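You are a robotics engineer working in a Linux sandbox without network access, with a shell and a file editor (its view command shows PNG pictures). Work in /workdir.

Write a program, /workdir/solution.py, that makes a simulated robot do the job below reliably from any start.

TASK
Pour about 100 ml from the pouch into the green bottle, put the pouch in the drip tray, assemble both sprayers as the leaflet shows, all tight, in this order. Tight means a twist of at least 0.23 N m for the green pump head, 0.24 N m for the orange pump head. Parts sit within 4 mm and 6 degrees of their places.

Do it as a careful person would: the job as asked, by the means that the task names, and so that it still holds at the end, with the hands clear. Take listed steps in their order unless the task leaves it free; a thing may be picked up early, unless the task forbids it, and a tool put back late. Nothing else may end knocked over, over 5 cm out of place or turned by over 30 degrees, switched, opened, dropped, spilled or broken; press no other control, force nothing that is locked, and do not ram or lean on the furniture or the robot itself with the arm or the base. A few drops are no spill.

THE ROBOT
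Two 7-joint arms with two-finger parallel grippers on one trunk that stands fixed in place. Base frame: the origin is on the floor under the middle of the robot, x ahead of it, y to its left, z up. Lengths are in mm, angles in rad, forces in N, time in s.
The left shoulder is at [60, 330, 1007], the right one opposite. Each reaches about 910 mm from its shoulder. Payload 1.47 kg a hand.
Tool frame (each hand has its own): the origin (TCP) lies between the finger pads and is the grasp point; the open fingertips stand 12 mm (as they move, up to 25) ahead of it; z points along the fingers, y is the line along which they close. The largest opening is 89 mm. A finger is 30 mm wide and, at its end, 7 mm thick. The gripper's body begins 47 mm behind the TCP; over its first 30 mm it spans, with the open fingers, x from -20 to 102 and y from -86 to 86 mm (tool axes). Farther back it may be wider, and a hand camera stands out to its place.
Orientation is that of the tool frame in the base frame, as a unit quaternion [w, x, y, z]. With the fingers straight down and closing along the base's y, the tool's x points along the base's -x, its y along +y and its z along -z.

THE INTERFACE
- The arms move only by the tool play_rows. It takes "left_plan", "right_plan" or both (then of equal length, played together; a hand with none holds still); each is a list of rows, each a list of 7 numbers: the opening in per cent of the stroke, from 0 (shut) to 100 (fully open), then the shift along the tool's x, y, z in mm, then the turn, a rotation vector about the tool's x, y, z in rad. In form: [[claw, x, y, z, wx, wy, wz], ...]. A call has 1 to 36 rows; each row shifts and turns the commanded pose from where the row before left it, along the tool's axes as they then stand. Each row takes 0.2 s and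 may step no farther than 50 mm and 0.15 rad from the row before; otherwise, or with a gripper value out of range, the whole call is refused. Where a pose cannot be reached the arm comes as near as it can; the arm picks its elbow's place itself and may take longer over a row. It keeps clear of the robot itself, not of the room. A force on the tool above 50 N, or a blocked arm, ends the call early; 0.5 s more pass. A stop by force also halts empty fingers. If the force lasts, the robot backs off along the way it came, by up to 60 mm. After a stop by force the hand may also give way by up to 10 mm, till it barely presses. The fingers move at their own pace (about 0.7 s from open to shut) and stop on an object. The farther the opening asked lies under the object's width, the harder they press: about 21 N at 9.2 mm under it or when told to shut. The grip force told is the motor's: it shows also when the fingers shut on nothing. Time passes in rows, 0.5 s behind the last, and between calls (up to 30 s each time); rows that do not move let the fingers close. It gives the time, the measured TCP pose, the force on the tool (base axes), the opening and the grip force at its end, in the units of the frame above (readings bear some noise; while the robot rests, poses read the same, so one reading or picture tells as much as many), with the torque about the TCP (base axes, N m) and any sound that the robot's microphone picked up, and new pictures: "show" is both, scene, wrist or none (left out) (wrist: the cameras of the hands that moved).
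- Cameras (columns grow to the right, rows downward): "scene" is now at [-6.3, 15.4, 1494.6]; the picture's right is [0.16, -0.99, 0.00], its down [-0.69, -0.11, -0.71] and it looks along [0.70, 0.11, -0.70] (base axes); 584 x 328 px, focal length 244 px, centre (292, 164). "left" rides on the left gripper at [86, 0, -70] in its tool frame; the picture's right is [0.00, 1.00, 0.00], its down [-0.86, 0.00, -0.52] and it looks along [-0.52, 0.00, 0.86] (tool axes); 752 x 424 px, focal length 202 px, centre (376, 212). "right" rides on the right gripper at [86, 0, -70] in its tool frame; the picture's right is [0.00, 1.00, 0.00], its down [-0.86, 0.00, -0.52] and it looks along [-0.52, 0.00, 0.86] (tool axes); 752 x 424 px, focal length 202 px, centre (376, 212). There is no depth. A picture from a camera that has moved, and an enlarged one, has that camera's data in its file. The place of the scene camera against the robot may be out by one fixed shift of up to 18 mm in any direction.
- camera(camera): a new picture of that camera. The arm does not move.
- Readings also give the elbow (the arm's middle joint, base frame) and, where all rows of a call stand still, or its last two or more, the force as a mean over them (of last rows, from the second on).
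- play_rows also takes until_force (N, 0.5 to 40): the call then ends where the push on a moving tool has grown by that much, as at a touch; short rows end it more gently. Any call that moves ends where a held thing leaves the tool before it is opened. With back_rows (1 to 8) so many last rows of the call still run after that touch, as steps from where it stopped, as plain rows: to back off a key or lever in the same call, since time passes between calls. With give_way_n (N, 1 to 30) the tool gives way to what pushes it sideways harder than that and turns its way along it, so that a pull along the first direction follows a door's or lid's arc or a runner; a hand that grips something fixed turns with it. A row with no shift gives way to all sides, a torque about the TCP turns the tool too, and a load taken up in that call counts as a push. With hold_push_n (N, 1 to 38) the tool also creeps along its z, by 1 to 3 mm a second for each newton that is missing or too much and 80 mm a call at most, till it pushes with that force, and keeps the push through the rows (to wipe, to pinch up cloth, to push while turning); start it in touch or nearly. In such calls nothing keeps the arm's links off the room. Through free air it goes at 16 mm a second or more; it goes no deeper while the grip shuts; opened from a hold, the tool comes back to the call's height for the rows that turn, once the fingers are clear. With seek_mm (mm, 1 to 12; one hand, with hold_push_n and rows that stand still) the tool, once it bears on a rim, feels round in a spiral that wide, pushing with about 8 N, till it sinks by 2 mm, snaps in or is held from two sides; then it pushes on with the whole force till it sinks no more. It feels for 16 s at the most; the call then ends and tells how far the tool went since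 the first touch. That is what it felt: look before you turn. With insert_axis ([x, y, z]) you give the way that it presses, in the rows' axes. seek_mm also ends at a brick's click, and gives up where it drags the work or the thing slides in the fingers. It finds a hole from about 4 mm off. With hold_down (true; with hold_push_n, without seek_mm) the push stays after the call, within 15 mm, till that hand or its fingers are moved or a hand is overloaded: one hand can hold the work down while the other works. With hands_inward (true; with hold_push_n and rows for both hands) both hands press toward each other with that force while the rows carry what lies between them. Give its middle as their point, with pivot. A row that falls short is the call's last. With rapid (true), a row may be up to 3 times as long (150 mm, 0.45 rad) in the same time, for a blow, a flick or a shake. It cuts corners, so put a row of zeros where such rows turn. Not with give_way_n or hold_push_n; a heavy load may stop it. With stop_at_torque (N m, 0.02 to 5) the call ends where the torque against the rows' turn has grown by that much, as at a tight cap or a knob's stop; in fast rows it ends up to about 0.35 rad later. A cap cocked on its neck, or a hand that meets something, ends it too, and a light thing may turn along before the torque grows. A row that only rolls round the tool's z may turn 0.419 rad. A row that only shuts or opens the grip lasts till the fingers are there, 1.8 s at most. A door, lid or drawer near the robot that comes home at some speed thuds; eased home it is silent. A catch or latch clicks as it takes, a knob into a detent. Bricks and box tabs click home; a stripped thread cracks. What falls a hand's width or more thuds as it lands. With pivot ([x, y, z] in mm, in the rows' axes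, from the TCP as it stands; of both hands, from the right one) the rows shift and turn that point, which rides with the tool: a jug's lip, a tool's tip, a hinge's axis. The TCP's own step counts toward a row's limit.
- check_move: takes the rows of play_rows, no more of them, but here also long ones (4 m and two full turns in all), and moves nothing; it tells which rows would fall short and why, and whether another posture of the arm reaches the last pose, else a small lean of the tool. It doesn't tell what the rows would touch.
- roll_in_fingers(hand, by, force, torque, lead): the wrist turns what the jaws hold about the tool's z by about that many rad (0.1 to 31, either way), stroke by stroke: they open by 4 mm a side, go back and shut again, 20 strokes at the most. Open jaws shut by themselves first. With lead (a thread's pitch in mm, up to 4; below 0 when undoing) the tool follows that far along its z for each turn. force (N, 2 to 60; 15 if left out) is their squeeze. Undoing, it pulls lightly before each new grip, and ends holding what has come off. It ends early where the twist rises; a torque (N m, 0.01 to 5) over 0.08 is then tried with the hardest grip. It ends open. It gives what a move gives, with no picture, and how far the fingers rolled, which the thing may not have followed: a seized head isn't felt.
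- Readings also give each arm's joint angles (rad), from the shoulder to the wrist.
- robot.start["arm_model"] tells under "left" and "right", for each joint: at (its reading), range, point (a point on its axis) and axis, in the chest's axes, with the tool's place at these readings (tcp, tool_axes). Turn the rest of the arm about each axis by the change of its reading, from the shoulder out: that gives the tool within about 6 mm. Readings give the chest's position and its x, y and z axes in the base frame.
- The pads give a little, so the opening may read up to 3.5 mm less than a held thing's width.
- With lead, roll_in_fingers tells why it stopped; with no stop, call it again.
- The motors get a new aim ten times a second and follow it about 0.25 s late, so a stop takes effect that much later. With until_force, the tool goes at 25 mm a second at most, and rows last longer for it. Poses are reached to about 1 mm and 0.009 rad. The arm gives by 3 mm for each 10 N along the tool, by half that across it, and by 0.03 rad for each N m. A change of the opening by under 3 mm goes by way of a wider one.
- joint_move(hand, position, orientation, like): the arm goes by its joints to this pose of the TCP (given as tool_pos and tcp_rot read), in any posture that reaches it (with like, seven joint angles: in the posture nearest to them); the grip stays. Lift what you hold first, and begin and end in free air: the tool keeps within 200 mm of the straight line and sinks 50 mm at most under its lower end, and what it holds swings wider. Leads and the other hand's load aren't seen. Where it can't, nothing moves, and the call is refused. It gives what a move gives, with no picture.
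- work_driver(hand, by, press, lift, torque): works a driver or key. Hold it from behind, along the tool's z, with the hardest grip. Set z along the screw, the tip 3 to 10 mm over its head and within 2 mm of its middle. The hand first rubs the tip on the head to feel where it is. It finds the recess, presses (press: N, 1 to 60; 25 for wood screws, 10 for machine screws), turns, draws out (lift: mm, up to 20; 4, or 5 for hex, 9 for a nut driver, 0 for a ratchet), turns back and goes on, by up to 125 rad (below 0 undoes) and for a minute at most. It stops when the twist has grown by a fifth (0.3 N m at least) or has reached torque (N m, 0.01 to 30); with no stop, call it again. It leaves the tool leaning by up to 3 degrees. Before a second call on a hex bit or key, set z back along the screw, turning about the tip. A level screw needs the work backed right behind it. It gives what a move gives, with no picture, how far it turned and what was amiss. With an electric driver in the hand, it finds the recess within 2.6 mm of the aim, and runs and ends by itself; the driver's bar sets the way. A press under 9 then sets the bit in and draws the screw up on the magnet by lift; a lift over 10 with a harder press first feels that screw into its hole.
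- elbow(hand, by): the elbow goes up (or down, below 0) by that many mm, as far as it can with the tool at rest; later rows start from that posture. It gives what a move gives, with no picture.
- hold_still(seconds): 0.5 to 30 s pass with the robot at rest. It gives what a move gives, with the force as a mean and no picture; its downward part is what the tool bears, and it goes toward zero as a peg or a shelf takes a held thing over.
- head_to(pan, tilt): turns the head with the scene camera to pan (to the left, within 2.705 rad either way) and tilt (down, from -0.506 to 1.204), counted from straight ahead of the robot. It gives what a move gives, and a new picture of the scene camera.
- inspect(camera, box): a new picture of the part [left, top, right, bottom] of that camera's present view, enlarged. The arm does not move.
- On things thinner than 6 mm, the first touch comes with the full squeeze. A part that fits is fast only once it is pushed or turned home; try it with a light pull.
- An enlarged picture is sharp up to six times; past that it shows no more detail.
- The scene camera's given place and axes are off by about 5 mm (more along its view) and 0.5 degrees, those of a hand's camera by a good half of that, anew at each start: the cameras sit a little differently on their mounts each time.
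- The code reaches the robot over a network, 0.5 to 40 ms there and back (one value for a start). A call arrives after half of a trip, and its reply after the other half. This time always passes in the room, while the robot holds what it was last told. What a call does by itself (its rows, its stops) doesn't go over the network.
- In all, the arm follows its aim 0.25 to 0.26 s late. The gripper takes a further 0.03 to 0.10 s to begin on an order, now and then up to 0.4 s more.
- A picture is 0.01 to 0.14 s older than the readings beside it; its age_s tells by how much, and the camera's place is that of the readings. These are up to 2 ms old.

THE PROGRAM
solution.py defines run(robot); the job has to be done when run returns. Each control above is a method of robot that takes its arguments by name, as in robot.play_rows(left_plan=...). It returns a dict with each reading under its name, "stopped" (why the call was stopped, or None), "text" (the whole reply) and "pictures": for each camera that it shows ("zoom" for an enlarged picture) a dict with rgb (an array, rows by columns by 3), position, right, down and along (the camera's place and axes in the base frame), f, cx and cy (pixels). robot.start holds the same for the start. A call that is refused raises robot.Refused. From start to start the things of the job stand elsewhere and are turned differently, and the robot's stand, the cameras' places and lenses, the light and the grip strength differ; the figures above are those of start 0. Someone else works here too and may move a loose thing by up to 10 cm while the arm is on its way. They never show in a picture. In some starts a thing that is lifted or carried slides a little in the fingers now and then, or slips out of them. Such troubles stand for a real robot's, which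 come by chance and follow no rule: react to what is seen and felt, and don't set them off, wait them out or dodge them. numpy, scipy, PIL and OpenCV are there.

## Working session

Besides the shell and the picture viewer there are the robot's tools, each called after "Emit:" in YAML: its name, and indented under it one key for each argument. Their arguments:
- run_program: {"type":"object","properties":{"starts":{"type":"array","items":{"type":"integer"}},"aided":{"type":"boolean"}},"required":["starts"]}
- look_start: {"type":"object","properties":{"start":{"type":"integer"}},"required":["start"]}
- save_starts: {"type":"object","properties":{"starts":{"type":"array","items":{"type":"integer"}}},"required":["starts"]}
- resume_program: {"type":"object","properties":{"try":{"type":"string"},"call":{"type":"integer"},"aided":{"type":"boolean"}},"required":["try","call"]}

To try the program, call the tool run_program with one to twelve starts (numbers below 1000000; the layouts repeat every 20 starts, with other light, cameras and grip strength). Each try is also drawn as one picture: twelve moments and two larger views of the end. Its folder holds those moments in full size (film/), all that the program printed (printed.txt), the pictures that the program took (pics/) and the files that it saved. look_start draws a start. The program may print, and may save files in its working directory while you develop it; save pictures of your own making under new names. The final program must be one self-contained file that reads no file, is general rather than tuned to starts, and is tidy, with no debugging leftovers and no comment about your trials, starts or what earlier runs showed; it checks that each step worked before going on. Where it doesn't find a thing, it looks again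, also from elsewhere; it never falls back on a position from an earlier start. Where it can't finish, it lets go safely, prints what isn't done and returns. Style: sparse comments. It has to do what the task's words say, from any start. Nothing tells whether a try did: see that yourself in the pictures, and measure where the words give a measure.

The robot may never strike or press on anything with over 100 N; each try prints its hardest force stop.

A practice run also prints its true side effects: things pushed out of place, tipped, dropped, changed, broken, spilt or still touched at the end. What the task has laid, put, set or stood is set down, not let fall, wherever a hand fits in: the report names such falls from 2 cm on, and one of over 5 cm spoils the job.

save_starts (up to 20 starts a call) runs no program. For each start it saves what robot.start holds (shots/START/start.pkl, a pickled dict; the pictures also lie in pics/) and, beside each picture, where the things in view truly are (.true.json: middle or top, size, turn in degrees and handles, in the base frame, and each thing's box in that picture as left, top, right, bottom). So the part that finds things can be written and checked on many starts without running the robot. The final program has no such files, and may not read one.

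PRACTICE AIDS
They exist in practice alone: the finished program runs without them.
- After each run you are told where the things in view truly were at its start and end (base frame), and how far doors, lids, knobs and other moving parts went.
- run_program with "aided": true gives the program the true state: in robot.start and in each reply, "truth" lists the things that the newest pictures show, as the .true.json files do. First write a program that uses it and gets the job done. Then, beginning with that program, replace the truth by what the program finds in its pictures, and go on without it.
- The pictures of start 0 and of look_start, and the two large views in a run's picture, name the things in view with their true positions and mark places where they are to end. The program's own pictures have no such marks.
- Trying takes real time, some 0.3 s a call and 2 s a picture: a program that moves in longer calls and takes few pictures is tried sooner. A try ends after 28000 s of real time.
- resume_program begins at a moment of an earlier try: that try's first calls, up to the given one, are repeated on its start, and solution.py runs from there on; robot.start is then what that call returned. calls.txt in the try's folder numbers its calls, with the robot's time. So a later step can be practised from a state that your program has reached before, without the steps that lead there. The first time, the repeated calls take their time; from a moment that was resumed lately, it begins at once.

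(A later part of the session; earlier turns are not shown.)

Emit:
run_program:
  starts: [101,103,107,108,109,110,111,114,115,116,117,119]

```text
start 101: the program ran to its end; ended at 2093 s after 1343 calls; force stops 0; side effects: none; picture: runs/058_start101/film.png
truly, at the start (base frame, mm): pouch middle [698.0, 378.0, 874.0], turned 85.0 degrees; green bottle middle [775.0, 120.0, 824.0], turned -78.0 degrees; spray drip top [800.0, 300.0, 753.0], turned -90.0 degrees; bottle holder middle [653.0, 31.0, 768.0], turned -89.0 degrees; dip tube middle [710.0, -244.0, 848.0], turned -90.0 degrees; orange bottle middle [607.0, -307.0, 824.0], turned 68.0 degrees; dip tube middle [710.0, -296.0, 848.0], turned -90.0 degrees; green pump head middle [571.0, 539.0, 757.0], turned -166.0 degrees; green trigger lever middle [507.0, 71.0, 747.0], turned -95.0 degrees; green nozzle middle [694.0, 270.0, 757.0], turned 97.0 degrees; green sprayer hood middle [581.0, 254.0, 761.0], turned -105.0 degrees; orange pump head middle [641.0, -392.0, 775.0], turned 97.0 degrees; orange trigger lever middle [498.0, 221.0, 747.0], turned 93.0 degrees; orange nozzle middle [577.0, -57.0, 757.0], turned -18.0 degrees; orange sprayer hood middle [499.0, -306.0, 752.0], turned -87.0 degrees
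truly, at the end (base frame, mm): pouch middle [806.0, 291.0, 878.0], turned 57.0 degrees; green bottle middle [625.0, 54.0, 832.0], turned 18.0 degrees; spray drip top [800.0, 300.0, 753.0], turned -90.0 degrees; bottle holder middle [607.0, -18.0, 768.0], turned -105.0 degrees; dip tube middle [625.0, 54.0, 844.0], turned 31.0 degrees; orange bottle middle [588.0, -91.0, 832.0], turned 109.0 degrees; dip tube middle [589.0, -91.0, 844.0], turned -78.0 degrees; green pump head middle [625.0, 53.0, 918.0], turned -105.0 degrees; green trigger lever middle [617.0, 24.0, 914.0], turned 163.0 degrees; green nozzle middle [614.0, 13.0, 936.0], turned -15.0 degrees; green sprayer hood middle [627.0, 61.0, 937.0], turned -105.0 degrees; orange pump head middle [588.0, -92.0, 918.0], turned -105.0 degrees; orange trigger lever middle [580.0, -121.0, 914.0], turned -12.0 degrees; orange nozzle middle [577.0, -133.0, 936.0], turned -14.0 degrees; orange sprayer hood middle [590.0, -84.0, 937.0], turned -105.0 degrees
Poured 100 ml by the level and 106 ml by the weight.
Done: pour into the green bottle.
Done: put the pouch in the drip tray.
Done: set out the holder.
Done: fit the green sprayer's bottle.
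Done: fit the orange sprayer's bottle.
Done: fit the green sprayer's tube.
Done: fit the orange sprayer's tube.
Done: fit the green sprayer's head.
Done: fit the orange sprayer's head.
Done: fit the green trigger.
Done: fit the green nozzle.
Done: fit the green hood.
Done: fit the orange trigger.
Done: fit the orange nozzle.
Done: fit the orange hood.
Done: leave the tube stand in its place.
Done: line up the sprayers.

start 103: the program ran to its end; ended at 2014 s after 1316 calls; force stops 0; side effects: none; picture: runs/058_start103/film.png
truly, at the start (base frame, mm): pouch middle [700.0, 364.0, 874.0], turned -82.0 degrees; green bottle middle [575.0, 358.0, 824.0], turned 174.0 degrees; spray drip top [815.0, 302.0, 753.0], turned -91.0 degrees; bottle holder middle [702.0, 33.0, 768.0], turned -91.0 degrees; dip tube middle [718.0, -241.0, 848.0], turned -91.0 degrees; orange bottle middle [669.0, -166.0, 824.0], turned 125.0 degrees; dip tube middle [717.0, -293.0, 848.0], turned -91.0 degrees; green pump head middle [567.0, 208.0, 775.0], turned 45.0 degrees; green trigger lever middle [813.0, 120.0, 756.0], turned 156.0 degrees; green nozzle middle [638.0, 352.0, 757.0], turned 25.0 degrees; green sprayer hood middle [514.0, 108.0, 758.0], turned 25.0 degrees; orange pump head middle [563.0, 30.0, 775.0], turned -73.0 degrees; orange trigger lever middle [796.0, 33.0, 756.0], turned 43.0 degrees; orange nozzle middle [574.0, -25.0, 757.0], turned -105.0 degrees; orange sprayer hood middle [537.0, -379.0, 761.0], turned 62.0 degrees
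truly, at the end (base frame, mm): pouch middle [815.0, 300.0, 878.0], turned -66.0 degrees; green bottle middle [628.0, 51.0, 832.0], turned -97.0 degrees; spray drip top [815.0, 302.0, 753.0], turned -91.0 degrees; bottle holder middle [607.0, -22.0, 768.0], turned -105.0 degrees; dip tube middle [588.0, -95.0, 844.0], turned -24.0 degrees; orange bottle middle [588.0, -95.0, 832.0], turned -167.0 degrees; dip tube middle [627.0, 51.0, 844.0], turned 25.0 degrees; green pump head middle [627.0, 51.0, 918.0], turned -105.0 degrees; green trigger lever middle [620.0, 22.0, 914.0], turned 165.0 degrees; green nozzle middle [617.0, 10.0, 936.0], turned -10.0 degrees; green sprayer hood middle [629.0, 59.0, 937.0], turned -105.0 degrees; orange pump head middle [588.0, -96.0, 918.0], turned -105.0 degrees; orange trigger lever middle [581.0, -125.0, 914.0], turned -13.0 degrees; orange nozzle middle [577.0, -138.0, 936.0], turned 165.0 degrees; orange sprayer hood middle [590.0, -88.0, 937.0], turned -105.0 degrees
Poured 100 ml by the level and 104 ml by the weight.
Done: pour into the green bottle.
Done: put the pouch in the drip tray.
Done: set out the holder.
Done: fit the green sprayer's bottle.
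Done: fit the orange sprayer's bottle.
Done: fit the green sprayer's tube.
Done: fit the orange sprayer's tube.
Done: fit the green sprayer's head.
Done: fit the orange sprayer's head.
Done: fit the green trigger.
Done: fit the green nozzle.
Done: fit the green hood.
Done: fit the orange trigger.
Done: fit the orange nozzle.
Done: fit the orange hood.
Done: leave the tube stand in its place.
Done: line up the sprayers.

start 107: the program ran to its end; ended at 2373 s after 1545 calls; force stops 0; side effects: none; picture: runs/058_start107/film.png
truly, at the start (base frame, mm): pouch middle [628.0, 612.0, 869.0], turned -14.0 degrees; green bottle middle [689.0, 222.0, 824.0], turned -96.0 degrees; spray drip top [800.0, 400.0, 753.0], turned -90.0 degrees; bottle holder middle [735.0, 113.0, 768.0], turned -9.0 degrees; dip tube middle [710.0, -144.0, 848.0], turned -90.0 degrees; orange bottle middle [750.0, -278.0, 824.0], turned 41.0 degrees; dip tube middle [710.0, -196.0, 848.0], turned -90.0 degrees; green pump head middle [527.0, 301.0, 775.0], turned -5.0 degrees; green trigger lever middle [500.0, -47.0, 747.0], turned -88.0 degrees; green sprayer hood middle [614.0, 452.0, 761.0], turned -82.0 degrees; orange pump head middle [636.0, -143.0, 775.0], turned 163.0 degrees; orange trigger lever middle [497.0, 146.0, 747.0], turned 91.0 degrees; orange nozzle middle [546.0, -99.0, 757.0], turned 135.0 degrees; orange sprayer hood middle [805.0, -81.0, 761.0], turned 132.0 degrees
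truly, at the end (base frame, mm): pouch middle [794.0, 382.0, 878.0], turned 68.0 degrees; green bottle middle [607.0, 134.0, 832.0], turned -34.0 degrees; spray drip top [800.0, 400.0, 753.0], turned -90.0 degrees; bottle holder middle [608.0, 58.0, 768.0], turned -90.0 degrees; dip tube middle [607.0, 134.0, 844.0], turned 37.0 degrees; orange bottle middle [606.0, -16.0, 832.0], turned 131.0 degrees; dip tube middle [606.0, -15.0, 844.0], turned -2.0 degrees; green pump head middle [607.0, 133.0, 918.0], turned -91.0 degrees; green trigger lever middle [607.0, 103.0, 914.0], turned 177.0 degrees; green nozzle middle [607.0, 92.0, 936.0], turned 2.0 degrees; green sprayer hood middle [607.0, 142.0, 937.0], turned -91.0 degrees; orange pump head middle [606.0, -16.0, 918.0], turned -91.0 degrees; orange trigger lever middle [606.0, -46.0, 914.0], turned 1.0 degrees; orange nozzle middle [607.0, -59.0, 935.0], turned -174.0 degrees; orange sprayer hood middle [607.0, -8.0, 937.0], turned -90.0 degrees
Poured 98 ml by the level and 92 ml by the weight.
Done: pour into the green bottle.
Done: put the pouch in the drip tray.
Done: set out the holder.
Done: fit the green sprayer's bottle.
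Done: fit the orange sprayer's bottle.
Done: fit the green sprayer's tube.
Done: fit the orange sprayer's tube.
Done: fit the green sprayer's head.
Done: fit the orange sprayer's head.
Setback: the orange hood has been moved.
Done: fit the green trigger.
Done: fit the green nozzle.
Done: fit the green hood.
Done: fit the orange trigger.
Done: fit the orange nozzle.
Done: fit the orange hood.
Done: leave the tube stand in its place.
Done: line up the sprayers.

start 108: the program ran to its end; ended at 2125 s after 1379 calls; force stops 0; side effects: none; picture: runs/058_start108/film.png
truly, at the start (base frame, mm): pouch middle [675.0, 318.0, 874.0], turned -79.0 degrees; green bottle middle [730.0, -3.0, 824.0], turned 82.0 degrees; spray drip top [800.0, 200.0, 753.0], turned -90.0 degrees; bottle holder middle [685.0, -158.0, 768.0], turned -1.0 degrees; dip tube middle [710.0, -344.0, 848.0], turned -90.0 degrees; orange bottle middle [794.0, -283.0, 824.0], turned 70.0 degrees; dip tube middle [710.0, -396.0, 848.0], turned -90.0 degrees; green pump head middle [697.0, 192.0, 775.0], turned 95.0 degrees; green trigger lever middle [529.0, 268.0, 756.0], turned 175.0 degrees; green sprayer hood middle [524.0, 356.0, 761.0], turned -134.0 degrees; orange pump head middle [594.0, -319.0, 775.0], turned 158.0 degrees; orange trigger lever middle [492.0, -169.0, 747.0], turned 92.0 degrees; orange nozzle middle [509.0, -233.0, 748.0], turned 77.0 degrees; orange sprayer hood middle [578.0, -248.0, 761.0], turned -22.0 degrees
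truly, at the end (base frame, mm): pouch middle [799.0, 202.0, 878.0], turned -81.0 degrees; green bottle middle [592.0, 31.0, 832.0], turned 24.0 degrees; spray drip top [800.0, 200.0, 753.0], turned -90.0 degrees; bottle holder middle [594.0, -43.0, 768.0], turned -89.0 degrees; dip tube middle [596.0, -118.0, 844.0], turned -120.0 degrees; orange bottle middle [596.0, -118.0, 832.0], turned 80.0 degrees; dip tube middle [592.0, 31.0, 844.0], turned -102.0 degrees; green pump head middle [592.0, 30.0, 918.0], turned -90.0 degrees; green trigger lever middle [593.0, 0.0, 914.0], turned 1.0 degrees; green nozzle middle [593.0, -12.0, 936.0], turned -179.0 degrees; green sprayer hood middle [592.0, 38.0, 937.0], turned -90.0 degrees; orange pump head middle [596.0, -119.0, 918.0], turned -89.0 degrees; orange trigger lever middle [596.0, -149.0, 914.0], turned 3.0 degrees; orange nozzle middle [596.0, -160.0, 936.0], turned -179.0 degrees; orange sprayer hood middle [596.0, -110.0, 937.0], turned -89.0 degrees
Poured 98 ml by the level and 109 ml by the weight.
Done: pour into the green bottle.
Done: put the pouch in the drip tray.
Setback: the green nozzle has been moved.
Done: set out the holder.
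Done: fit the green sprayer's bottle.
Done: fit the orange sprayer's bottle.
Done: fit the green sprayer's tube.
Done: fit the orange sprayer's tube.
Done: fit the green sprayer's head.
Done: fit the orange sprayer's head.
Done: fit the green trigger.
Done: fit the green nozzle.
Done: fit the green hood.
Done: fit the orange trigger.
Done: fit the orange nozzle.
Done: fit the orange hood.
Done: leave the tube stand in its place.
Done: line up the sprayers.

start 109: the program ran to its end; ended at 2619 s after 1670 calls; force stops 0; side effects: none; picture: runs/058_start109/film.png
truly, at the start (base frame, mm): pouch middle [661.0, 316.0, 874.0], turned -93.0 degrees; green bottle middle [694.0, 208.0, 824.0], turned -90.0 degrees; bottle holder middle [814.0, -60.0, 768.0], turned 94.0 degrees; dip tube middle [715.0, -246.0, 848.0], turned -90.0 degrees; orange bottle middle [656.0, -367.0, 824.0], turned -25.0 degrees; dip tube middle [715.0, -298.0, 848.0], turned -90.0 degrees; green pump head middle [537.0, 253.0, 775.0], turned 44.0 degrees; green trigger lever middle [615.0, -188.0, 756.0], turned -133.0 degrees; green nozzle middle [666.0, 26.0, 757.0], turned 2.0 degrees; green sprayer hood middle [683.0, 135.0, 761.0], turned -100.0 degrees; orange pump head middle [695.0, -39.0, 775.0], turned 109.0 degrees; orange trigger lever middle [592.0, 17.0, 756.0], turned -88.0 degrees; orange nozzle middle [510.0, -139.0, 748.0], turned -168.0 degrees; orange sprayer hood middle [535.0, -226.0, 761.0], turned -16.0 degrees
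truly, at the end (base frame, mm): pouch middle [801.0, 254.0, 878.0], turned 58.0 degrees; green bottle middle [578.0, -54.0, 832.0], turned -149.0 degrees; spray drip top [800.0, 259.0, 753.0], turned 76.0 degrees; bottle holder middle [577.0, 22.0, 768.0], turned 90.0 degrees; dip tube middle [577.0, 95.0, 844.0], turned 40.0 degrees; orange bottle middle [577.0, 95.0, 832.0], turned 104.0 degrees; dip tube middle [578.0, -54.0, 844.0], turned -127.0 degrees; green pump head middle [578.0, -53.0, 918.0], turned 90.0 degrees; green trigger lever middle [578.0, -23.0, 914.0], turned -1.0 degrees; green nozzle middle [577.0, -11.0, 936.0], turned -178.0 degrees; green sprayer hood middle [578.0, -61.0, 937.0], turned 90.0 degrees; orange pump head middle [577.0, 96.0, 918.0], turned 90.0 degrees; orange trigger lever middle [577.0, 126.0, 914.0], turned -1.0 degrees; orange nozzle middle [577.0, 139.0, 936.0], turned -178.0 degrees; orange sprayer hood middle [577.0, 88.0, 937.0], turned 90.0 degrees
Poured 100 ml by the level and 105 ml by the weight.
Done: pour into the green bottle.
Setback: the left arm has no room or reach.
Setback: the left arm has no room or reach.
Done: put the pouch in the drip tray.
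Setback: the holder has been moved.
Done: set out the holder.
Done: fit the green sprayer's bottle.
Done: fit the orange sprayer's bottle.
Done: fit the green sprayer's tube.
Done: fit the orange sprayer's tube.
Done: fit the green sprayer's head.
Done: fit the orange sprayer's head.
Done: fit the green trigger.
Done: fit the green nozzle.
Done: fit the green hood.
Done: fit the orange trigger.
Done: fit the orange nozzle.
Done: fit the orange hood.
Done: leave the tube stand in its place.
Done: line up the sprayers.

start 110: the program ran to its end; ended at 2430 s after 1573 calls; force stops 0; side effects: none; picture: runs/058_start110/film.png
truly, at the start (base frame, mm): pouch middle [568.0, 97.0, 874.0], turned -174.0 degrees; green bottle middle [788.0, 14.0, 824.0], turned -4.0 degrees; spray drip top [800.0, 250.0, 753.0], turned -90.0 degrees; bottle holder middle [690.0, -20.0, 768.0], turned -90.0 degrees; dip tube middle [710.0, -294.0, 848.0], turned -90.0 degrees; orange bottle middle [653.0, -550.0, 766.0], turned -180.0 degrees; dip tube middle [710.0, -346.0, 848.0], turned -90.0 degrees; green pump head middle [605.0, -36.0, 775.0], turned -61.0 degrees; green trigger lever middle [520.0, -181.0, 756.0], turned -106.0 degrees; green sprayer hood middle [651.0, 412.0, 761.0], turned -129.0 degrees; orange pump head middle [619.0, -375.0, 775.0], turned 161.0 degrees; orange trigger lever middle [524.0, 24.0, 756.0], turned 28.0 degrees; orange nozzle middle [620.0, -272.0, 757.0], turned 48.0 degrees; orange sprayer hood middle [774.0, -363.0, 761.0], turned 86.0 degrees
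truly, at the end (base frame, mm): pouch middle [799.0, 250.0, 878.0], turned -71.0 degrees; green bottle middle [621.0, 78.0, 832.0], turned 131.0 degrees; spray drip top [800.0, 250.0, 753.0], turned -90.0 degrees; bottle holder middle [621.0, 2.0, 768.0], turned -90.0 degrees; dip tube middle [622.0, -72.0, 844.0], turned -158.0 degrees; orange bottle middle [622.0, -72.0, 832.0], turned 119.0 degrees; dip tube middle [621.0, 77.0, 844.0], turned 85.0 degrees; green pump head middle [621.0, 77.0, 918.0], turned -90.0 degrees; green trigger lever middle [621.0, 47.0, 914.0], turned 0.0 degrees; green nozzle middle [621.0, 35.0, 936.0], turned -180.0 degrees; green sprayer hood middle [621.0, 85.0, 937.0], turned -90.0 degrees; orange pump head middle [622.0, -73.0, 918.0], turned -90.0 degrees; orange trigger lever middle [622.0, -103.0, 914.0], turned 3.0 degrees; orange nozzle middle [622.0, -115.0, 935.0], turned 6.0 degrees; orange sprayer hood middle [622.0, -65.0, 937.0], turned -90.0 degrees
Poured 97 ml by the level and 102 ml by the weight.
Done: pour into the green bottle.
Done: put the pouch in the drip tray.
Done: set out the holder.
Done: fit the green sprayer's bottle.
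Setback: the fingers missed the orange bottle.
Setback: the orange bottle is not to be seen in the fingers.
Done: fit the orange sprayer's bottle.
Done: fit the green sprayer's tube.
Done: fit the orange sprayer's tube.
Done: fit the green sprayer's head.
Done: fit the orange sprayer's head.
Done: fit the green trigger.
Done: fit the green nozzle.
Done: fit the green hood.
Done: fit the orange trigger.
Done: fit the orange nozzle.
Done: fit the orange hood.
Done: leave the tube stand in its place.
Done: line up the sprayers.

start 111: the program ran to its end; ended at 2171 s after 1448 calls; force stops 0; side effects: spilled 103 ml or g; something was spilt; picture: runs/058_start111/film.png
truly, at the start (base frame, mm): pouch middle [625.0, 321.0, 874.0], turned 176.0 degrees; green bottle middle [570.0, 152.0, 824.0], turned 50.0 degrees; spray drip top [800.0, 200.0, 753.0], turned -90.0 degrees; bottle holder middle [731.0, -52.0, 768.0], turned -90.0 degrees; dip tube middle [710.0, -344.0, 848.0], turned -90.0 degrees; orange bottle middle [590.0, -438.0, 824.0], turned 146.0 degrees; dip tube middle [710.0, -396.0, 848.0], turned -90.0 degrees; green pump head middle [543.0, 73.0, 775.0], turned -11.0 degrees; green trigger lever middle [616.0, -21.0, 756.0], turned -103.0 degrees; green sprayer hood middle [690.0, 405.0, 752.0], turned 3.0 degrees; orange pump head middle [545.0, -239.0, 775.0], turned 63.0 degrees; orange trigger lever middle [630.0, -118.0, 756.0], turned 29.0 degrees; orange sprayer hood middle [509.0, -318.0, 758.0], turned -142.0 degrees
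truly, at the end (base frame, mm): pouch middle [801.0, 203.0, 878.0], turned -71.0 degrees; green bottle middle [577.0, 117.0, 832.0], turned 137.0 degrees; spray drip top [800.0, 200.0, 753.0], turned -90.0 degrees; bottle holder middle [576.0, 43.0, 768.0], turned -90.0 degrees; dip tube middle [577.0, 118.0, 844.0], turned 76.0 degrees; orange bottle middle [577.0, -32.0, 832.0], turned -90.0 degrees; dip tube middle [577.0, -32.0, 844.0], turned 2.0 degrees; green pump head middle [577.0, 117.0, 918.0], turned -91.0 degrees; green trigger lever middle [577.0, 87.0, 914.0], turned 178.0 degrees; green nozzle middle [576.0, 74.0, 935.0], turned -73.0 degrees; green sprayer hood middle [577.0, 125.0, 937.0], turned -90.0 degrees; orange pump head middle [577.0, -33.0, 918.0], turned -90.0 degrees; orange trigger lever middle [577.0, -63.0, 914.0], turned 3.0 degrees; orange nozzle middle [577.0, -76.0, 936.0], turned -1.0 degrees; orange sprayer hood middle [577.0, -25.0, 937.0], turned -90.0 degrees
Poured 98 ml by the level and 101 ml by the weight.
Done: pour into the green bottle.
Done: put the pouch in the drip tray.
Done: set out the holder.
Done: fit the green sprayer's bottle.
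Done: fit the orange sprayer's bottle.
Done: fit the green sprayer's tube.
Done: fit the orange sprayer's tube.
Done: fit the green sprayer's head.
Done: fit the orange sprayer's head.
Done: fit the green trigger.
Setback: the green nozzle has not snapped in.
Done: fit the green nozzle.
Done: fit the green hood.
Done: fit the orange trigger.
Done: fit the orange nozzle.
Done: fit the orange hood.
Done: leave the tube stand in its place.
Done: line up the sprayers.

start 114: the program ran to its end; ended at 2143 s after 1373 calls; force stops 0; side effects: none; picture: runs/058_start114/film.png
truly, at the start (base frame, mm): pouch middle [685.0, 340.0, 874.0], turned 90.0 degrees; green bottle middle [636.0, 141.0, 824.0], turned 5.0 degrees; spray drip top [800.0, 300.0, 753.0], turned -90.0 degrees; bottle holder middle [799.0, 31.0, 768.0], turned -91.0 degrees; dip tube middle [710.0, -244.0, 848.0], turned -90.0 degrees; orange bottle middle [644.0, -389.0, 824.0], turned 14.0 degrees; dip tube middle [710.0, -296.0, 848.0], turned -90.0 degrees; green pump head middle [528.0, 284.0, 775.0], turned 156.0 degrees; green trigger lever middle [595.0, 43.0, 756.0], turned -150.0 degrees; green nozzle middle [624.0, 403.0, 757.0], turned -65.0 degrees; green sprayer hood middle [550.0, 203.0, 761.0], turned -28.0 degrees; orange pump head middle [619.0, -314.0, 775.0], turned 163.0 degrees; orange trigger lever middle [513.0, 72.0, 753.0], turned 122.0 degrees; orange nozzle middle [547.0, -302.0, 757.0], turned 15.0 degrees; orange sprayer hood middle [621.0, -232.0, 761.0], turned 127.0 degrees
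truly, at the end (base frame, mm): pouch middle [800.0, 296.0, 878.0], turned -67.0 degrees; green bottle middle [626.0, 35.0, 832.0], turned -74.0 degrees; spray drip top [800.0, 300.0, 753.0], turned -90.0 degrees; bottle holder middle [607.0, -39.0, 768.0], turned -105.0 degrees; dip tube middle [627.0, 34.0, 844.0], turned -122.0 degrees; orange bottle middle [588.0, -111.0, 832.0], turned -107.0 degrees; dip tube middle [589.0, -111.0, 844.0], turned 153.0 degrees; green pump head middle [626.0, 34.0, 918.0], turned -106.0 degrees; green trigger lever middle [618.0, 5.0, 914.0], turned -15.0 degrees; green nozzle middle [615.0, -7.0, 936.0], turned 167.0 degrees; green sprayer hood middle [628.0, 42.0, 937.0], turned -106.0 degrees; orange pump head middle [588.0, -112.0, 918.0], turned -106.0 degrees; orange trigger lever middle [580.0, -141.0, 914.0], turned -13.0 degrees; orange nozzle middle [577.0, -153.0, 936.0], turned 172.0 degrees; orange sprayer hood middle [590.0, -104.0, 937.0], turned -105.0 degrees
Poured 96 ml by the level and 106 ml by the weight.
Done: pour into the green bottle.
Done: put the pouch in the drip tray.
Done: set out the holder.
Done: fit the green sprayer's bottle.
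Done: fit the orange sprayer's bottle.
Done: fit the green sprayer's tube.
Done: fit the orange sprayer's tube.
Done: fit the green sprayer's head.
Done: fit the orange sprayer's head.
Done: fit the green trigger.
Done: fit the green nozzle.
Done: fit the green hood.
Done: fit the orange trigger.
Done: fit the orange nozzle.
Done: fit the orange hood.
Done: leave the tube stand in its place.
Done: line up the sprayers.

start 115: the program ran to its end; ended at 2248 s after 1504 calls; force stops 0; side effects: spilled 32 ml or g; something was spilt; picture: runs/058_start115/film.png
truly, at the start (base frame, mm): pouch middle [730.0, 452.0, 874.0], turned 88.0 degrees; green bottle middle [697.0, 182.0, 824.0], turned 94.0 degrees; spray drip top [850.0, 300.0, 753.0], turned -90.0 degrees; bottle holder middle [718.0, 75.0, 768.0], turned -9.0 degrees; dip tube middle [760.0, -244.0, 848.0], turned -90.0 degrees; orange bottle middle [672.0, -330.0, 824.0], turned -52.0 degrees; dip tube middle [760.0, -296.0, 848.0], turned -90.0 degrees; green pump head middle [674.0, -41.0, 775.0], turned -58.0 degrees; green trigger lever middle [558.0, 113.0, 747.0], turned 77.0 degrees; green nozzle middle [654.0, 331.0, 757.0], turned 167.0 degrees; green sprayer hood middle [661.0, 495.0, 756.0], turned 120.0 degrees; orange pump head middle [588.0, -386.0, 775.0], turned 93.0 degrees; orange trigger lever middle [591.0, -242.0, 756.0], turned -118.0 degrees; orange sprayer hood middle [663.0, -415.0, 760.0], turned 130.0 degrees
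truly, at the end (base frame, mm): pouch middle [845.0, 300.0, 878.0], turned -63.0 degrees; green bottle middle [637.0, 73.0, 832.0], turned -145.0 degrees; spray drip top [850.0, 300.0, 753.0], turned -90.0 degrees; bottle holder middle [638.0, -2.0, 768.0], turned -90.0 degrees; dip tube middle [637.0, 73.0, 844.0], turned 67.0 degrees; orange bottle middle [639.0, -77.0, 832.0], turned 6.0 degrees; dip tube middle [639.0, -78.0, 844.0], turned -50.0 degrees; green pump head middle [637.0, 72.0, 918.0], turned -90.0 degrees; green trigger lever middle [637.0, 42.0, 914.0], turned 177.0 degrees; green nozzle middle [637.0, 30.0, 936.0], turned -2.0 degrees; green sprayer hood middle [637.0, 81.0, 937.0], turned -90.0 degrees; orange pump head middle [639.0, -78.0, 918.0], turned -90.0 degrees; orange trigger lever middle [639.0, -108.0, 914.0], turned 170.0 degrees; orange nozzle middle [639.0, -120.0, 936.0], turned -180.0 degrees; orange sprayer hood middle [639.0, -70.0, 937.0], turned -90.0 degrees
Poured 98 ml by the level and 103 ml by the weight.
Done: pour into the green bottle.
Done: put the pouch in the drip tray.
Setback: the green head slipped out of the fingers.
Done: set out the holder.
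Done: fit the green sprayer's bottle.
Done: fit the orange sprayer's bottle.
Done: fit the green sprayer's tube.
Done: fit the orange sprayer's tube.
Done: fit the green sprayer's head.
Done: fit the orange sprayer's head.
Done: fit the green trigger.
Done: fit the green nozzle.
Done: fit the green hood.
Done: fit the orange trigger.
Done: fit the orange nozzle.
Done: fit the orange hood.
Done: leave the tube stand in its place.
Done: line up the sprayers.

start 116: the program ran to its end; ended at 472 s after 305 calls; force stops 1, the hardest at 50 N; side effects: spilled 239 ml or g; spray pouch is still touched; something was spilt; picture: runs/058_start116/film.png
truly, at the start (base frame, mm): pouch middle [685.0, 340.0, 874.0], turned 90.0 degrees; green bottle middle [576.0, 310.0, 824.0], turned -94.0 degrees; spray drip top [800.0, 300.0, 753.0], turned -90.0 degrees; bottle holder middle [690.0, 30.0, 768.0], turned -90.0 degrees; dip tube middle [710.0, -244.0, 848.0], turned -90.0 degrees; orange bottle middle [788.0, 39.0, 824.0], turned 8.0 degrees; dip tube middle [710.0, -296.0, 848.0], turned -90.0 degrees; green pump head middle [556.0, 166.0, 775.0], turned 93.0 degrees; green trigger lever middle [513.0, 96.0, 753.0], turned 122.0 degrees; green sprayer hood middle [612.0, 425.0, 761.0], turned -159.0 degrees; orange pump head middle [637.0, -363.0, 775.0], turned 50.0 degrees; orange trigger lever middle [618.0, 145.0, 756.0], turned -91.0 degrees; orange nozzle middle [590.0, 37.0, 757.0], turned -177.0 degrees; orange sprayer hood middle [551.0, -385.0, 761.0], turned 145.0 degrees
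truly, at the end (base frame, mm): pouch middle [550.0, 139.0, 843.0], turned 117.0 degrees; green bottle middle [576.0, 309.0, 824.0], turned -94.0 degrees; spray drip top [800.0, 299.0, 753.0], turned -90.0 degrees; bottle holder middle [619.0, -132.0, 768.0], turned -75.0 degrees; dip tube middle [710.0, -256.0, 848.0], turned -81.0 degrees; orange bottle middle [833.0, -171.0, 774.0], turned 97.0 degrees; dip tube middle [719.0, -308.0, 848.0], turned -83.0 degrees; green pump head middle [558.0, 164.0, 775.0], turned 96.0 degrees; green trigger lever middle [508.0, 94.0, 751.0], turned 126.0 degrees; green nozzle middle [762.0, 144.0, 757.0], turned 78.0 degrees; green sprayer hood middle [483.0, 404.0, 752.0], turned -141.0 degrees; orange pump head middle [636.0, -364.0, 775.0], turned 50.0 degrees; orange trigger lever middle [603.0, 214.0, 756.0], turned -64.0 degrees; orange nozzle middle [590.0, 36.0, 757.0], turned -177.0 degrees; orange sprayer hood middle [551.0, -386.0, 761.0], turned 145.0 degrees; sprayer board middle [690.0, 29.0, 744.0], turned -90.0 degrees
Setback: the right hand touches something.
Setback: the left arm was stopped: stopped (left hand): the force on the tool passed its limit at 50 N (the readings are from after the stop); the commanded pose is now the measured one.
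Setback: the pouch is not to be seen in the fingers.
Setback: the pouch is not to be seen in the fingers.
Setback: the right arm was stopped: stopped (left hand): the arm was blocked (forearm on the other arm); the commanded pose is now the measured one.
Setback: the right arm was stopped: stopped (left hand): the arm was blocked (forearm on the other arm); the commanded pose is now the measured one.
Not done: pour into the green bottle, put the pouch in the drip tray, set out the holder, fit the green sprayer's bottle, fit the orange sprayer's bottle, fit the green sprayer's tube, fit the orange sprayer's tube, fit the green sprayer's head, fit the orange sprayer's head, fit the green trigger, fit the green nozzle, fit the green hood, fit the orange trigger, fit the orange nozzle, fit the orange hood, leave the tube stand in its place, line up the sprayers.

start 117: the program ran to its end; ended at 2534 s after 1632 calls; force stops 0; side effects: none; picture: runs/058_start117/film.png
truly, at the start (base frame, mm): pouch middle [685.0, 240.0, 874.0], turned 90.0 degrees; green bottle middle [576.0, 22.0, 824.0], turned -20.0 degrees; spray drip top [800.0, 200.0, 753.0], turned -90.0 degrees; bottle holder middle [746.0, -123.0, 768.0], turned 31.0 degrees; dip tube middle [710.0, -344.0, 848.0], turned -90.0 degrees; orange bottle middle [739.0, -282.0, 824.0], turned 88.0 degrees; dip tube middle [710.0, -396.0, 848.0], turned -90.0 degrees; green pump head middle [550.0, 91.0, 775.0], turned 89.0 degrees; green trigger lever middle [591.0, 313.0, 756.0], turned 4.0 degrees; green nozzle middle [490.0, -34.0, 749.0], turned -111.0 degrees; green sprayer hood middle [537.0, 364.0, 761.0], turned 37.0 degrees; orange pump head middle [634.0, -321.0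, 775.0], turned -161.0 degrees; orange trigger lever middle [536.0, -90.0, 756.0], turned 167.0 degrees; orange nozzle middle [542.0, -377.0, 757.0], turned 9.0 degrees; orange sprayer hood middle [535.0, -234.0, 761.0], turned -126.0 degrees
truly, at the end (base frame, mm): pouch middle [804.0, 198.0, 878.0], turned -75.0 degrees; green bottle middle [626.0, -30.0, 832.0], turned 78.0 degrees; spray drip top [800.0, 200.0, 753.0], turned -90.0 degrees; bottle holder middle [607.0, 41.0, 768.0], turned 105.0 degrees; dip tube middle [589.0, 113.0, 844.0], turned 53.0 degrees; orange bottle middle [589.0, 113.0, 832.0], turned -158.0 degrees; dip tube middle [627.0, -31.0, 844.0], turned 24.0 degrees; green pump head middle [626.0, -29.0, 918.0], turned 105.0 degrees; green trigger lever middle [618.0, 0.0, 914.0], turned -164.0 degrees; green nozzle middle [615.0, 11.0, 936.0], turned 12.0 degrees; green sprayer hood middle [628.0, -37.0, 937.0], turned 105.0 degrees; orange pump head middle [589.0, 114.0, 918.0], turned 105.0 degrees; orange trigger lever middle [581.0, 143.0, 914.0], turned -164.0 degrees; orange nozzle middle [578.0, 155.0, 935.0], turned -11.0 degrees; orange sprayer hood middle [591.0, 106.0, 937.0], turned 105.0 degrees
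Poured 100 ml by the level and 100 ml by the weight.
Done: pour into the green bottle.
Done: put the pouch in the drip tray.
Done: set out the holder.
Done: fit the green sprayer's bottle.
Done: fit the orange sprayer's bottle.
Done: fit the green sprayer's tube.
Done: fit the orange sprayer's tube.
Done: fit the green sprayer's head.
Done: fit the orange sprayer's head.
Done: fit the green trigger.
Done: fit the green nozzle.
Done: fit the green hood.
Done: fit the orange trigger.
Setback: no hand can get hold of the orange nozzle.
Setback: no hand can get hold of the orange nozzle.
Done: fit the orange nozzle.
Done: fit the orange hood.
Done: leave the tube stand in its place.
Done: line up the sprayers.

start 119: the program ran to its end; ended at 3020 s after 2087 calls; force stops 0; side effects: none; picture: runs/058_start119/film.png
truly, at the start (base frame, mm): pouch middle [682.0, 233.0, 874.0], turned -62.0 degrees; green bottle middle [799.0, 1.0, 824.0], turned -5.0 degrees; bottle holder middle [690.0, 30.0, 768.0], turned -90.0 degrees; dip tube middle [710.0, -244.0, 848.0], turned -90.0 degrees; orange bottle middle [546.0, 3.0, 824.0], turned -154.0 degrees; dip tube middle [710.0, -296.0, 848.0], turned -90.0 degrees; green pump head middle [637.0, 491.0, 770.0], turned -46.0 degrees; green trigger lever middle [567.0, 133.0, 756.0], turned -75.0 degrees; green nozzle middle [497.0, 153.0, 748.0], turned -116.0 degrees; green sprayer hood middle [539.0, 391.0, 761.0], turned 128.0 degrees; orange pump head middle [557.0, -183.0, 775.0], turned 82.0 degrees; orange trigger lever middle [499.0, -193.0, 747.0], turned 80.0 degrees; orange sprayer hood middle [523.0, -386.0, 761.0], turned 156.0 degrees
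truly, at the end (base frame, mm): pouch middle [801.0, 301.0, 878.0], turned -61.0 degrees; green bottle middle [600.0, 32.0, 832.0], turned 69.0 degrees; spray drip top [800.0, 300.0, 753.0], turned -90.0 degrees; bottle holder middle [620.0, -39.0, 768.0], turned -75.0 degrees; dip tube middle [640.0, -112.0, 844.0], turned 89.0 degrees; orange bottle middle [641.0, -111.0, 832.0], turned -35.0 degrees; dip tube middle [600.0, 32.0, 844.0], turned 86.0 degrees; green pump head middle [600.0, 33.0, 918.0], turned 140.0 degrees; green trigger lever middle [576.0, 52.0, 914.0], turned -130.0 degrees; green nozzle middle [568.0, 60.0, 936.0], turned 50.0 degrees; green sprayer hood middle [606.0, 28.0, 937.0], turned 140.0 degrees; orange pump head middle [640.0, -111.0, 918.0], turned 175.0 degrees; orange trigger lever middle [499.0, -193.0, 747.0], turned 80.0 degrees; orange nozzle middle [796.0, -272.0, 757.0], turned -175.0 degrees; orange sprayer hood middle [523.0, -386.0, 761.0], turned 156.0 degrees
Poured 96 ml by the level and 97 ml by the weight.
Done: pour into the green bottle.
Done: put the pouch in the drip tray.
Done: set out the holder.
Setback: the green bottle does not go in.
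Setback: the green bottle does not go in.
Done: fit the green sprayer's bottle.
Done: fit the orange sprayer's bottle.
Done: fit the green sprayer's tube.
Done: fit the orange sprayer's tube.
Done: fit the green sprayer's head.
Setback: the orange head does not go in.
Done: fit the orange sprayer's head.
Done: fit the green trigger.
Done: fit the green nozzle.
Done: fit the green hood.
Setback: the fingers met something on their way to the orange trigger.
Setback: the fingers met something on their way to the orange trigger.
Setback: the fingers met something on their way to the orange trigger.
Setback: the fingers met something on their way to the orange trigger.
Setback: the fingers met something on their way to the orange trigger.
Setback: the fingers met something on their way to the orange trigger.
Not done: fit the orange trigger, fit the orange nozzle, fit the orange hood, leave the tube stand in its place, line up the sprayers.
```

```bash
cd /workdir; ls runs/058_start116 runs/058_start116/film; head -3 runs/058_start116/calls.txt | cut -c1-300; ls runs/058_start116/pics | tail -4; cat runs/058_start116/pics/$(ls runs/058_start116/pics | tail -2 | head -1); sed -n 85,200p runs/058_start116/calls.txt | cut -c1-100 | awk '{printf "%s | ", $0} NR%4==0{print ""}'
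```

```text
runs/058_start116:
calls.txt
film
film.png
pics
printed.txt
solution.py

runs/058_start116/film:
00_0s.png
01_25s.png
02_42s.png
03_65s.png
04_90s.png
05_146s.png
06_174s.png
07_218s.png
08_272s.png
09_340s.png
10_398s.png
11_472s.png
1 3.5 s joint_move
2 7.0 s joint_move
3 9.4 s joint_move
332_zoom.json
332_zoom.png
337_zoom.json
337_zoom.png
{"position": [444.8, 180.3, 1374.4], "right": [0.4241, -0.9056, 0.0003], "down": [-0.9053, -0.424, 0.0282], "along": [-0.0254, -0.0123, -0.9996], "f": 991.2, "cx": 307.4, "cy": 579.9, "age_s": 0.046}85 138.1 s joint_move | 86 139.5 s joint_move | 87 140.5 s hold_still | 88 140.5 s inspect | 
89 141.6 s hold_still | 90 141.6 s inspect | 91 142.4 s play_rows | 92 145.9 s play_rows | 
93 147.0 s play_rows | 94 148.2 s play_rows | 95 150.5 s joint_move | 96 151.5 s joint_move | 
97 152.5 s hold_still | 98 152.5 s inspect | 99 155.8 s joint_move | 100 156.8 s hold_still | 
101 156.8 s inspect | 102 158.0 s joint_move | 103 159.3 s joint_move | 104 160.3 s hold_still | 
105 160.3 s inspect | 106 162.6 s joint_move | 107 164.9 s joint_move | 108 166.4 s play_rows | 
109 171.0 s play_rows | 110 172.3 s play_rows | 111 174.0 s play_rows | 112 176.7 s joint_move | 
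113 180.2 s joint_move | 114 181.2 s hold_still | 115 181.2 s inspect | 116 184.0 s joint_move | 
117 186.6 s joint_move | 118 188.7 s joint_move | 119 189.7 s hold_still | 120 189.7 s inspect | 
121 192.7 s joint_move | 122 195.6 s joint_move | 123 196.6 s hold_still | 124 196.6 s inspect | 
125 199.5 s joint_move | 126 201.2 s play_rows | 127 204.8 s joint_move | 128 206.4 s joint_move | 
129 207.4 s hold_still | 130 207.4 s inspect | 131 208.4 s hold_still | 132 208.5 s inspect | 
133 209.2 s play_rows | 134 212.8 s play_rows | 135 214.4 s play_rows | 136 215.7 s play_rows | 
137 217.9 s joint_move | 138 219.8 s joint_move | 139 220.8 s hold_still | 140 220.8 s inspect | 
141 223.3 s joint_move | 142 225.6 s joint_move | 143 226.6 s hold_still | 144 226.6 s inspect | 
145 228.6 s joint_move | 146 229.6 s hold_still | 147 229.6 s inspect | 148 232.9 s joint_move | 
149 235.1 s joint_move | 150 236.1 s hold_still | 151 236.8 s play_rows | 152 239.4 s joint_move | 
153 244.5 s joint_move | 154 245.7 s joint_move | 155 247.8 s joint_move | 156 249.5 s joint_move | 
157 251.3 s joint_move | 158 252.3 s joint_move | 159 255.7 s joint_move | 160 256.9 s joint_move | 
161 258.1 s joint_move | 162 259.1 s hold_still | 163 259.1 s inspect | 164 263.5 s joint_move | 
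165 264.6 s hold_still | 166 264.6 s inspect | 167 267.8 s joint_move | 168 271.0 s joint_move | 
169 272.1 s hold_still | 170 272.1 s inspect | 171 275.4 s joint_move | 172 278.2 s joint_move | 
173 279.2 s hold_still | 174 279.2 s inspect | 175 281.0 s joint_move | 176 283.0 s joint_move | 
177 284.0 s hold_still | 178 284.0 s inspect | 179 286.7 s joint_move | 180 289.3 s joint_move | 
181 290.3 s hold_still | 182 290.4 s inspect | 183 292.0 s joint_move | 184 295.0 s joint_move | 
185 296.0 s hold_still | 186 296.0 s inspect | 187 299.1 s joint_move | 188 301.8 s joint_move | 
189 304.0 s joint_move | 190 306.1 s joint_move | 191 307.1 s joint_move | 192 308.1 s hold_still | 
193 308.1 s inspect | 194 310.2 s joint_move | 195 314.4 s play_rows | 196 315.3 s joint_move | 
197 316.2 s joint_move | 198 317.2 s hold_still | 199 317.2 s inspect | 200 319.2 s joint_move | 
```

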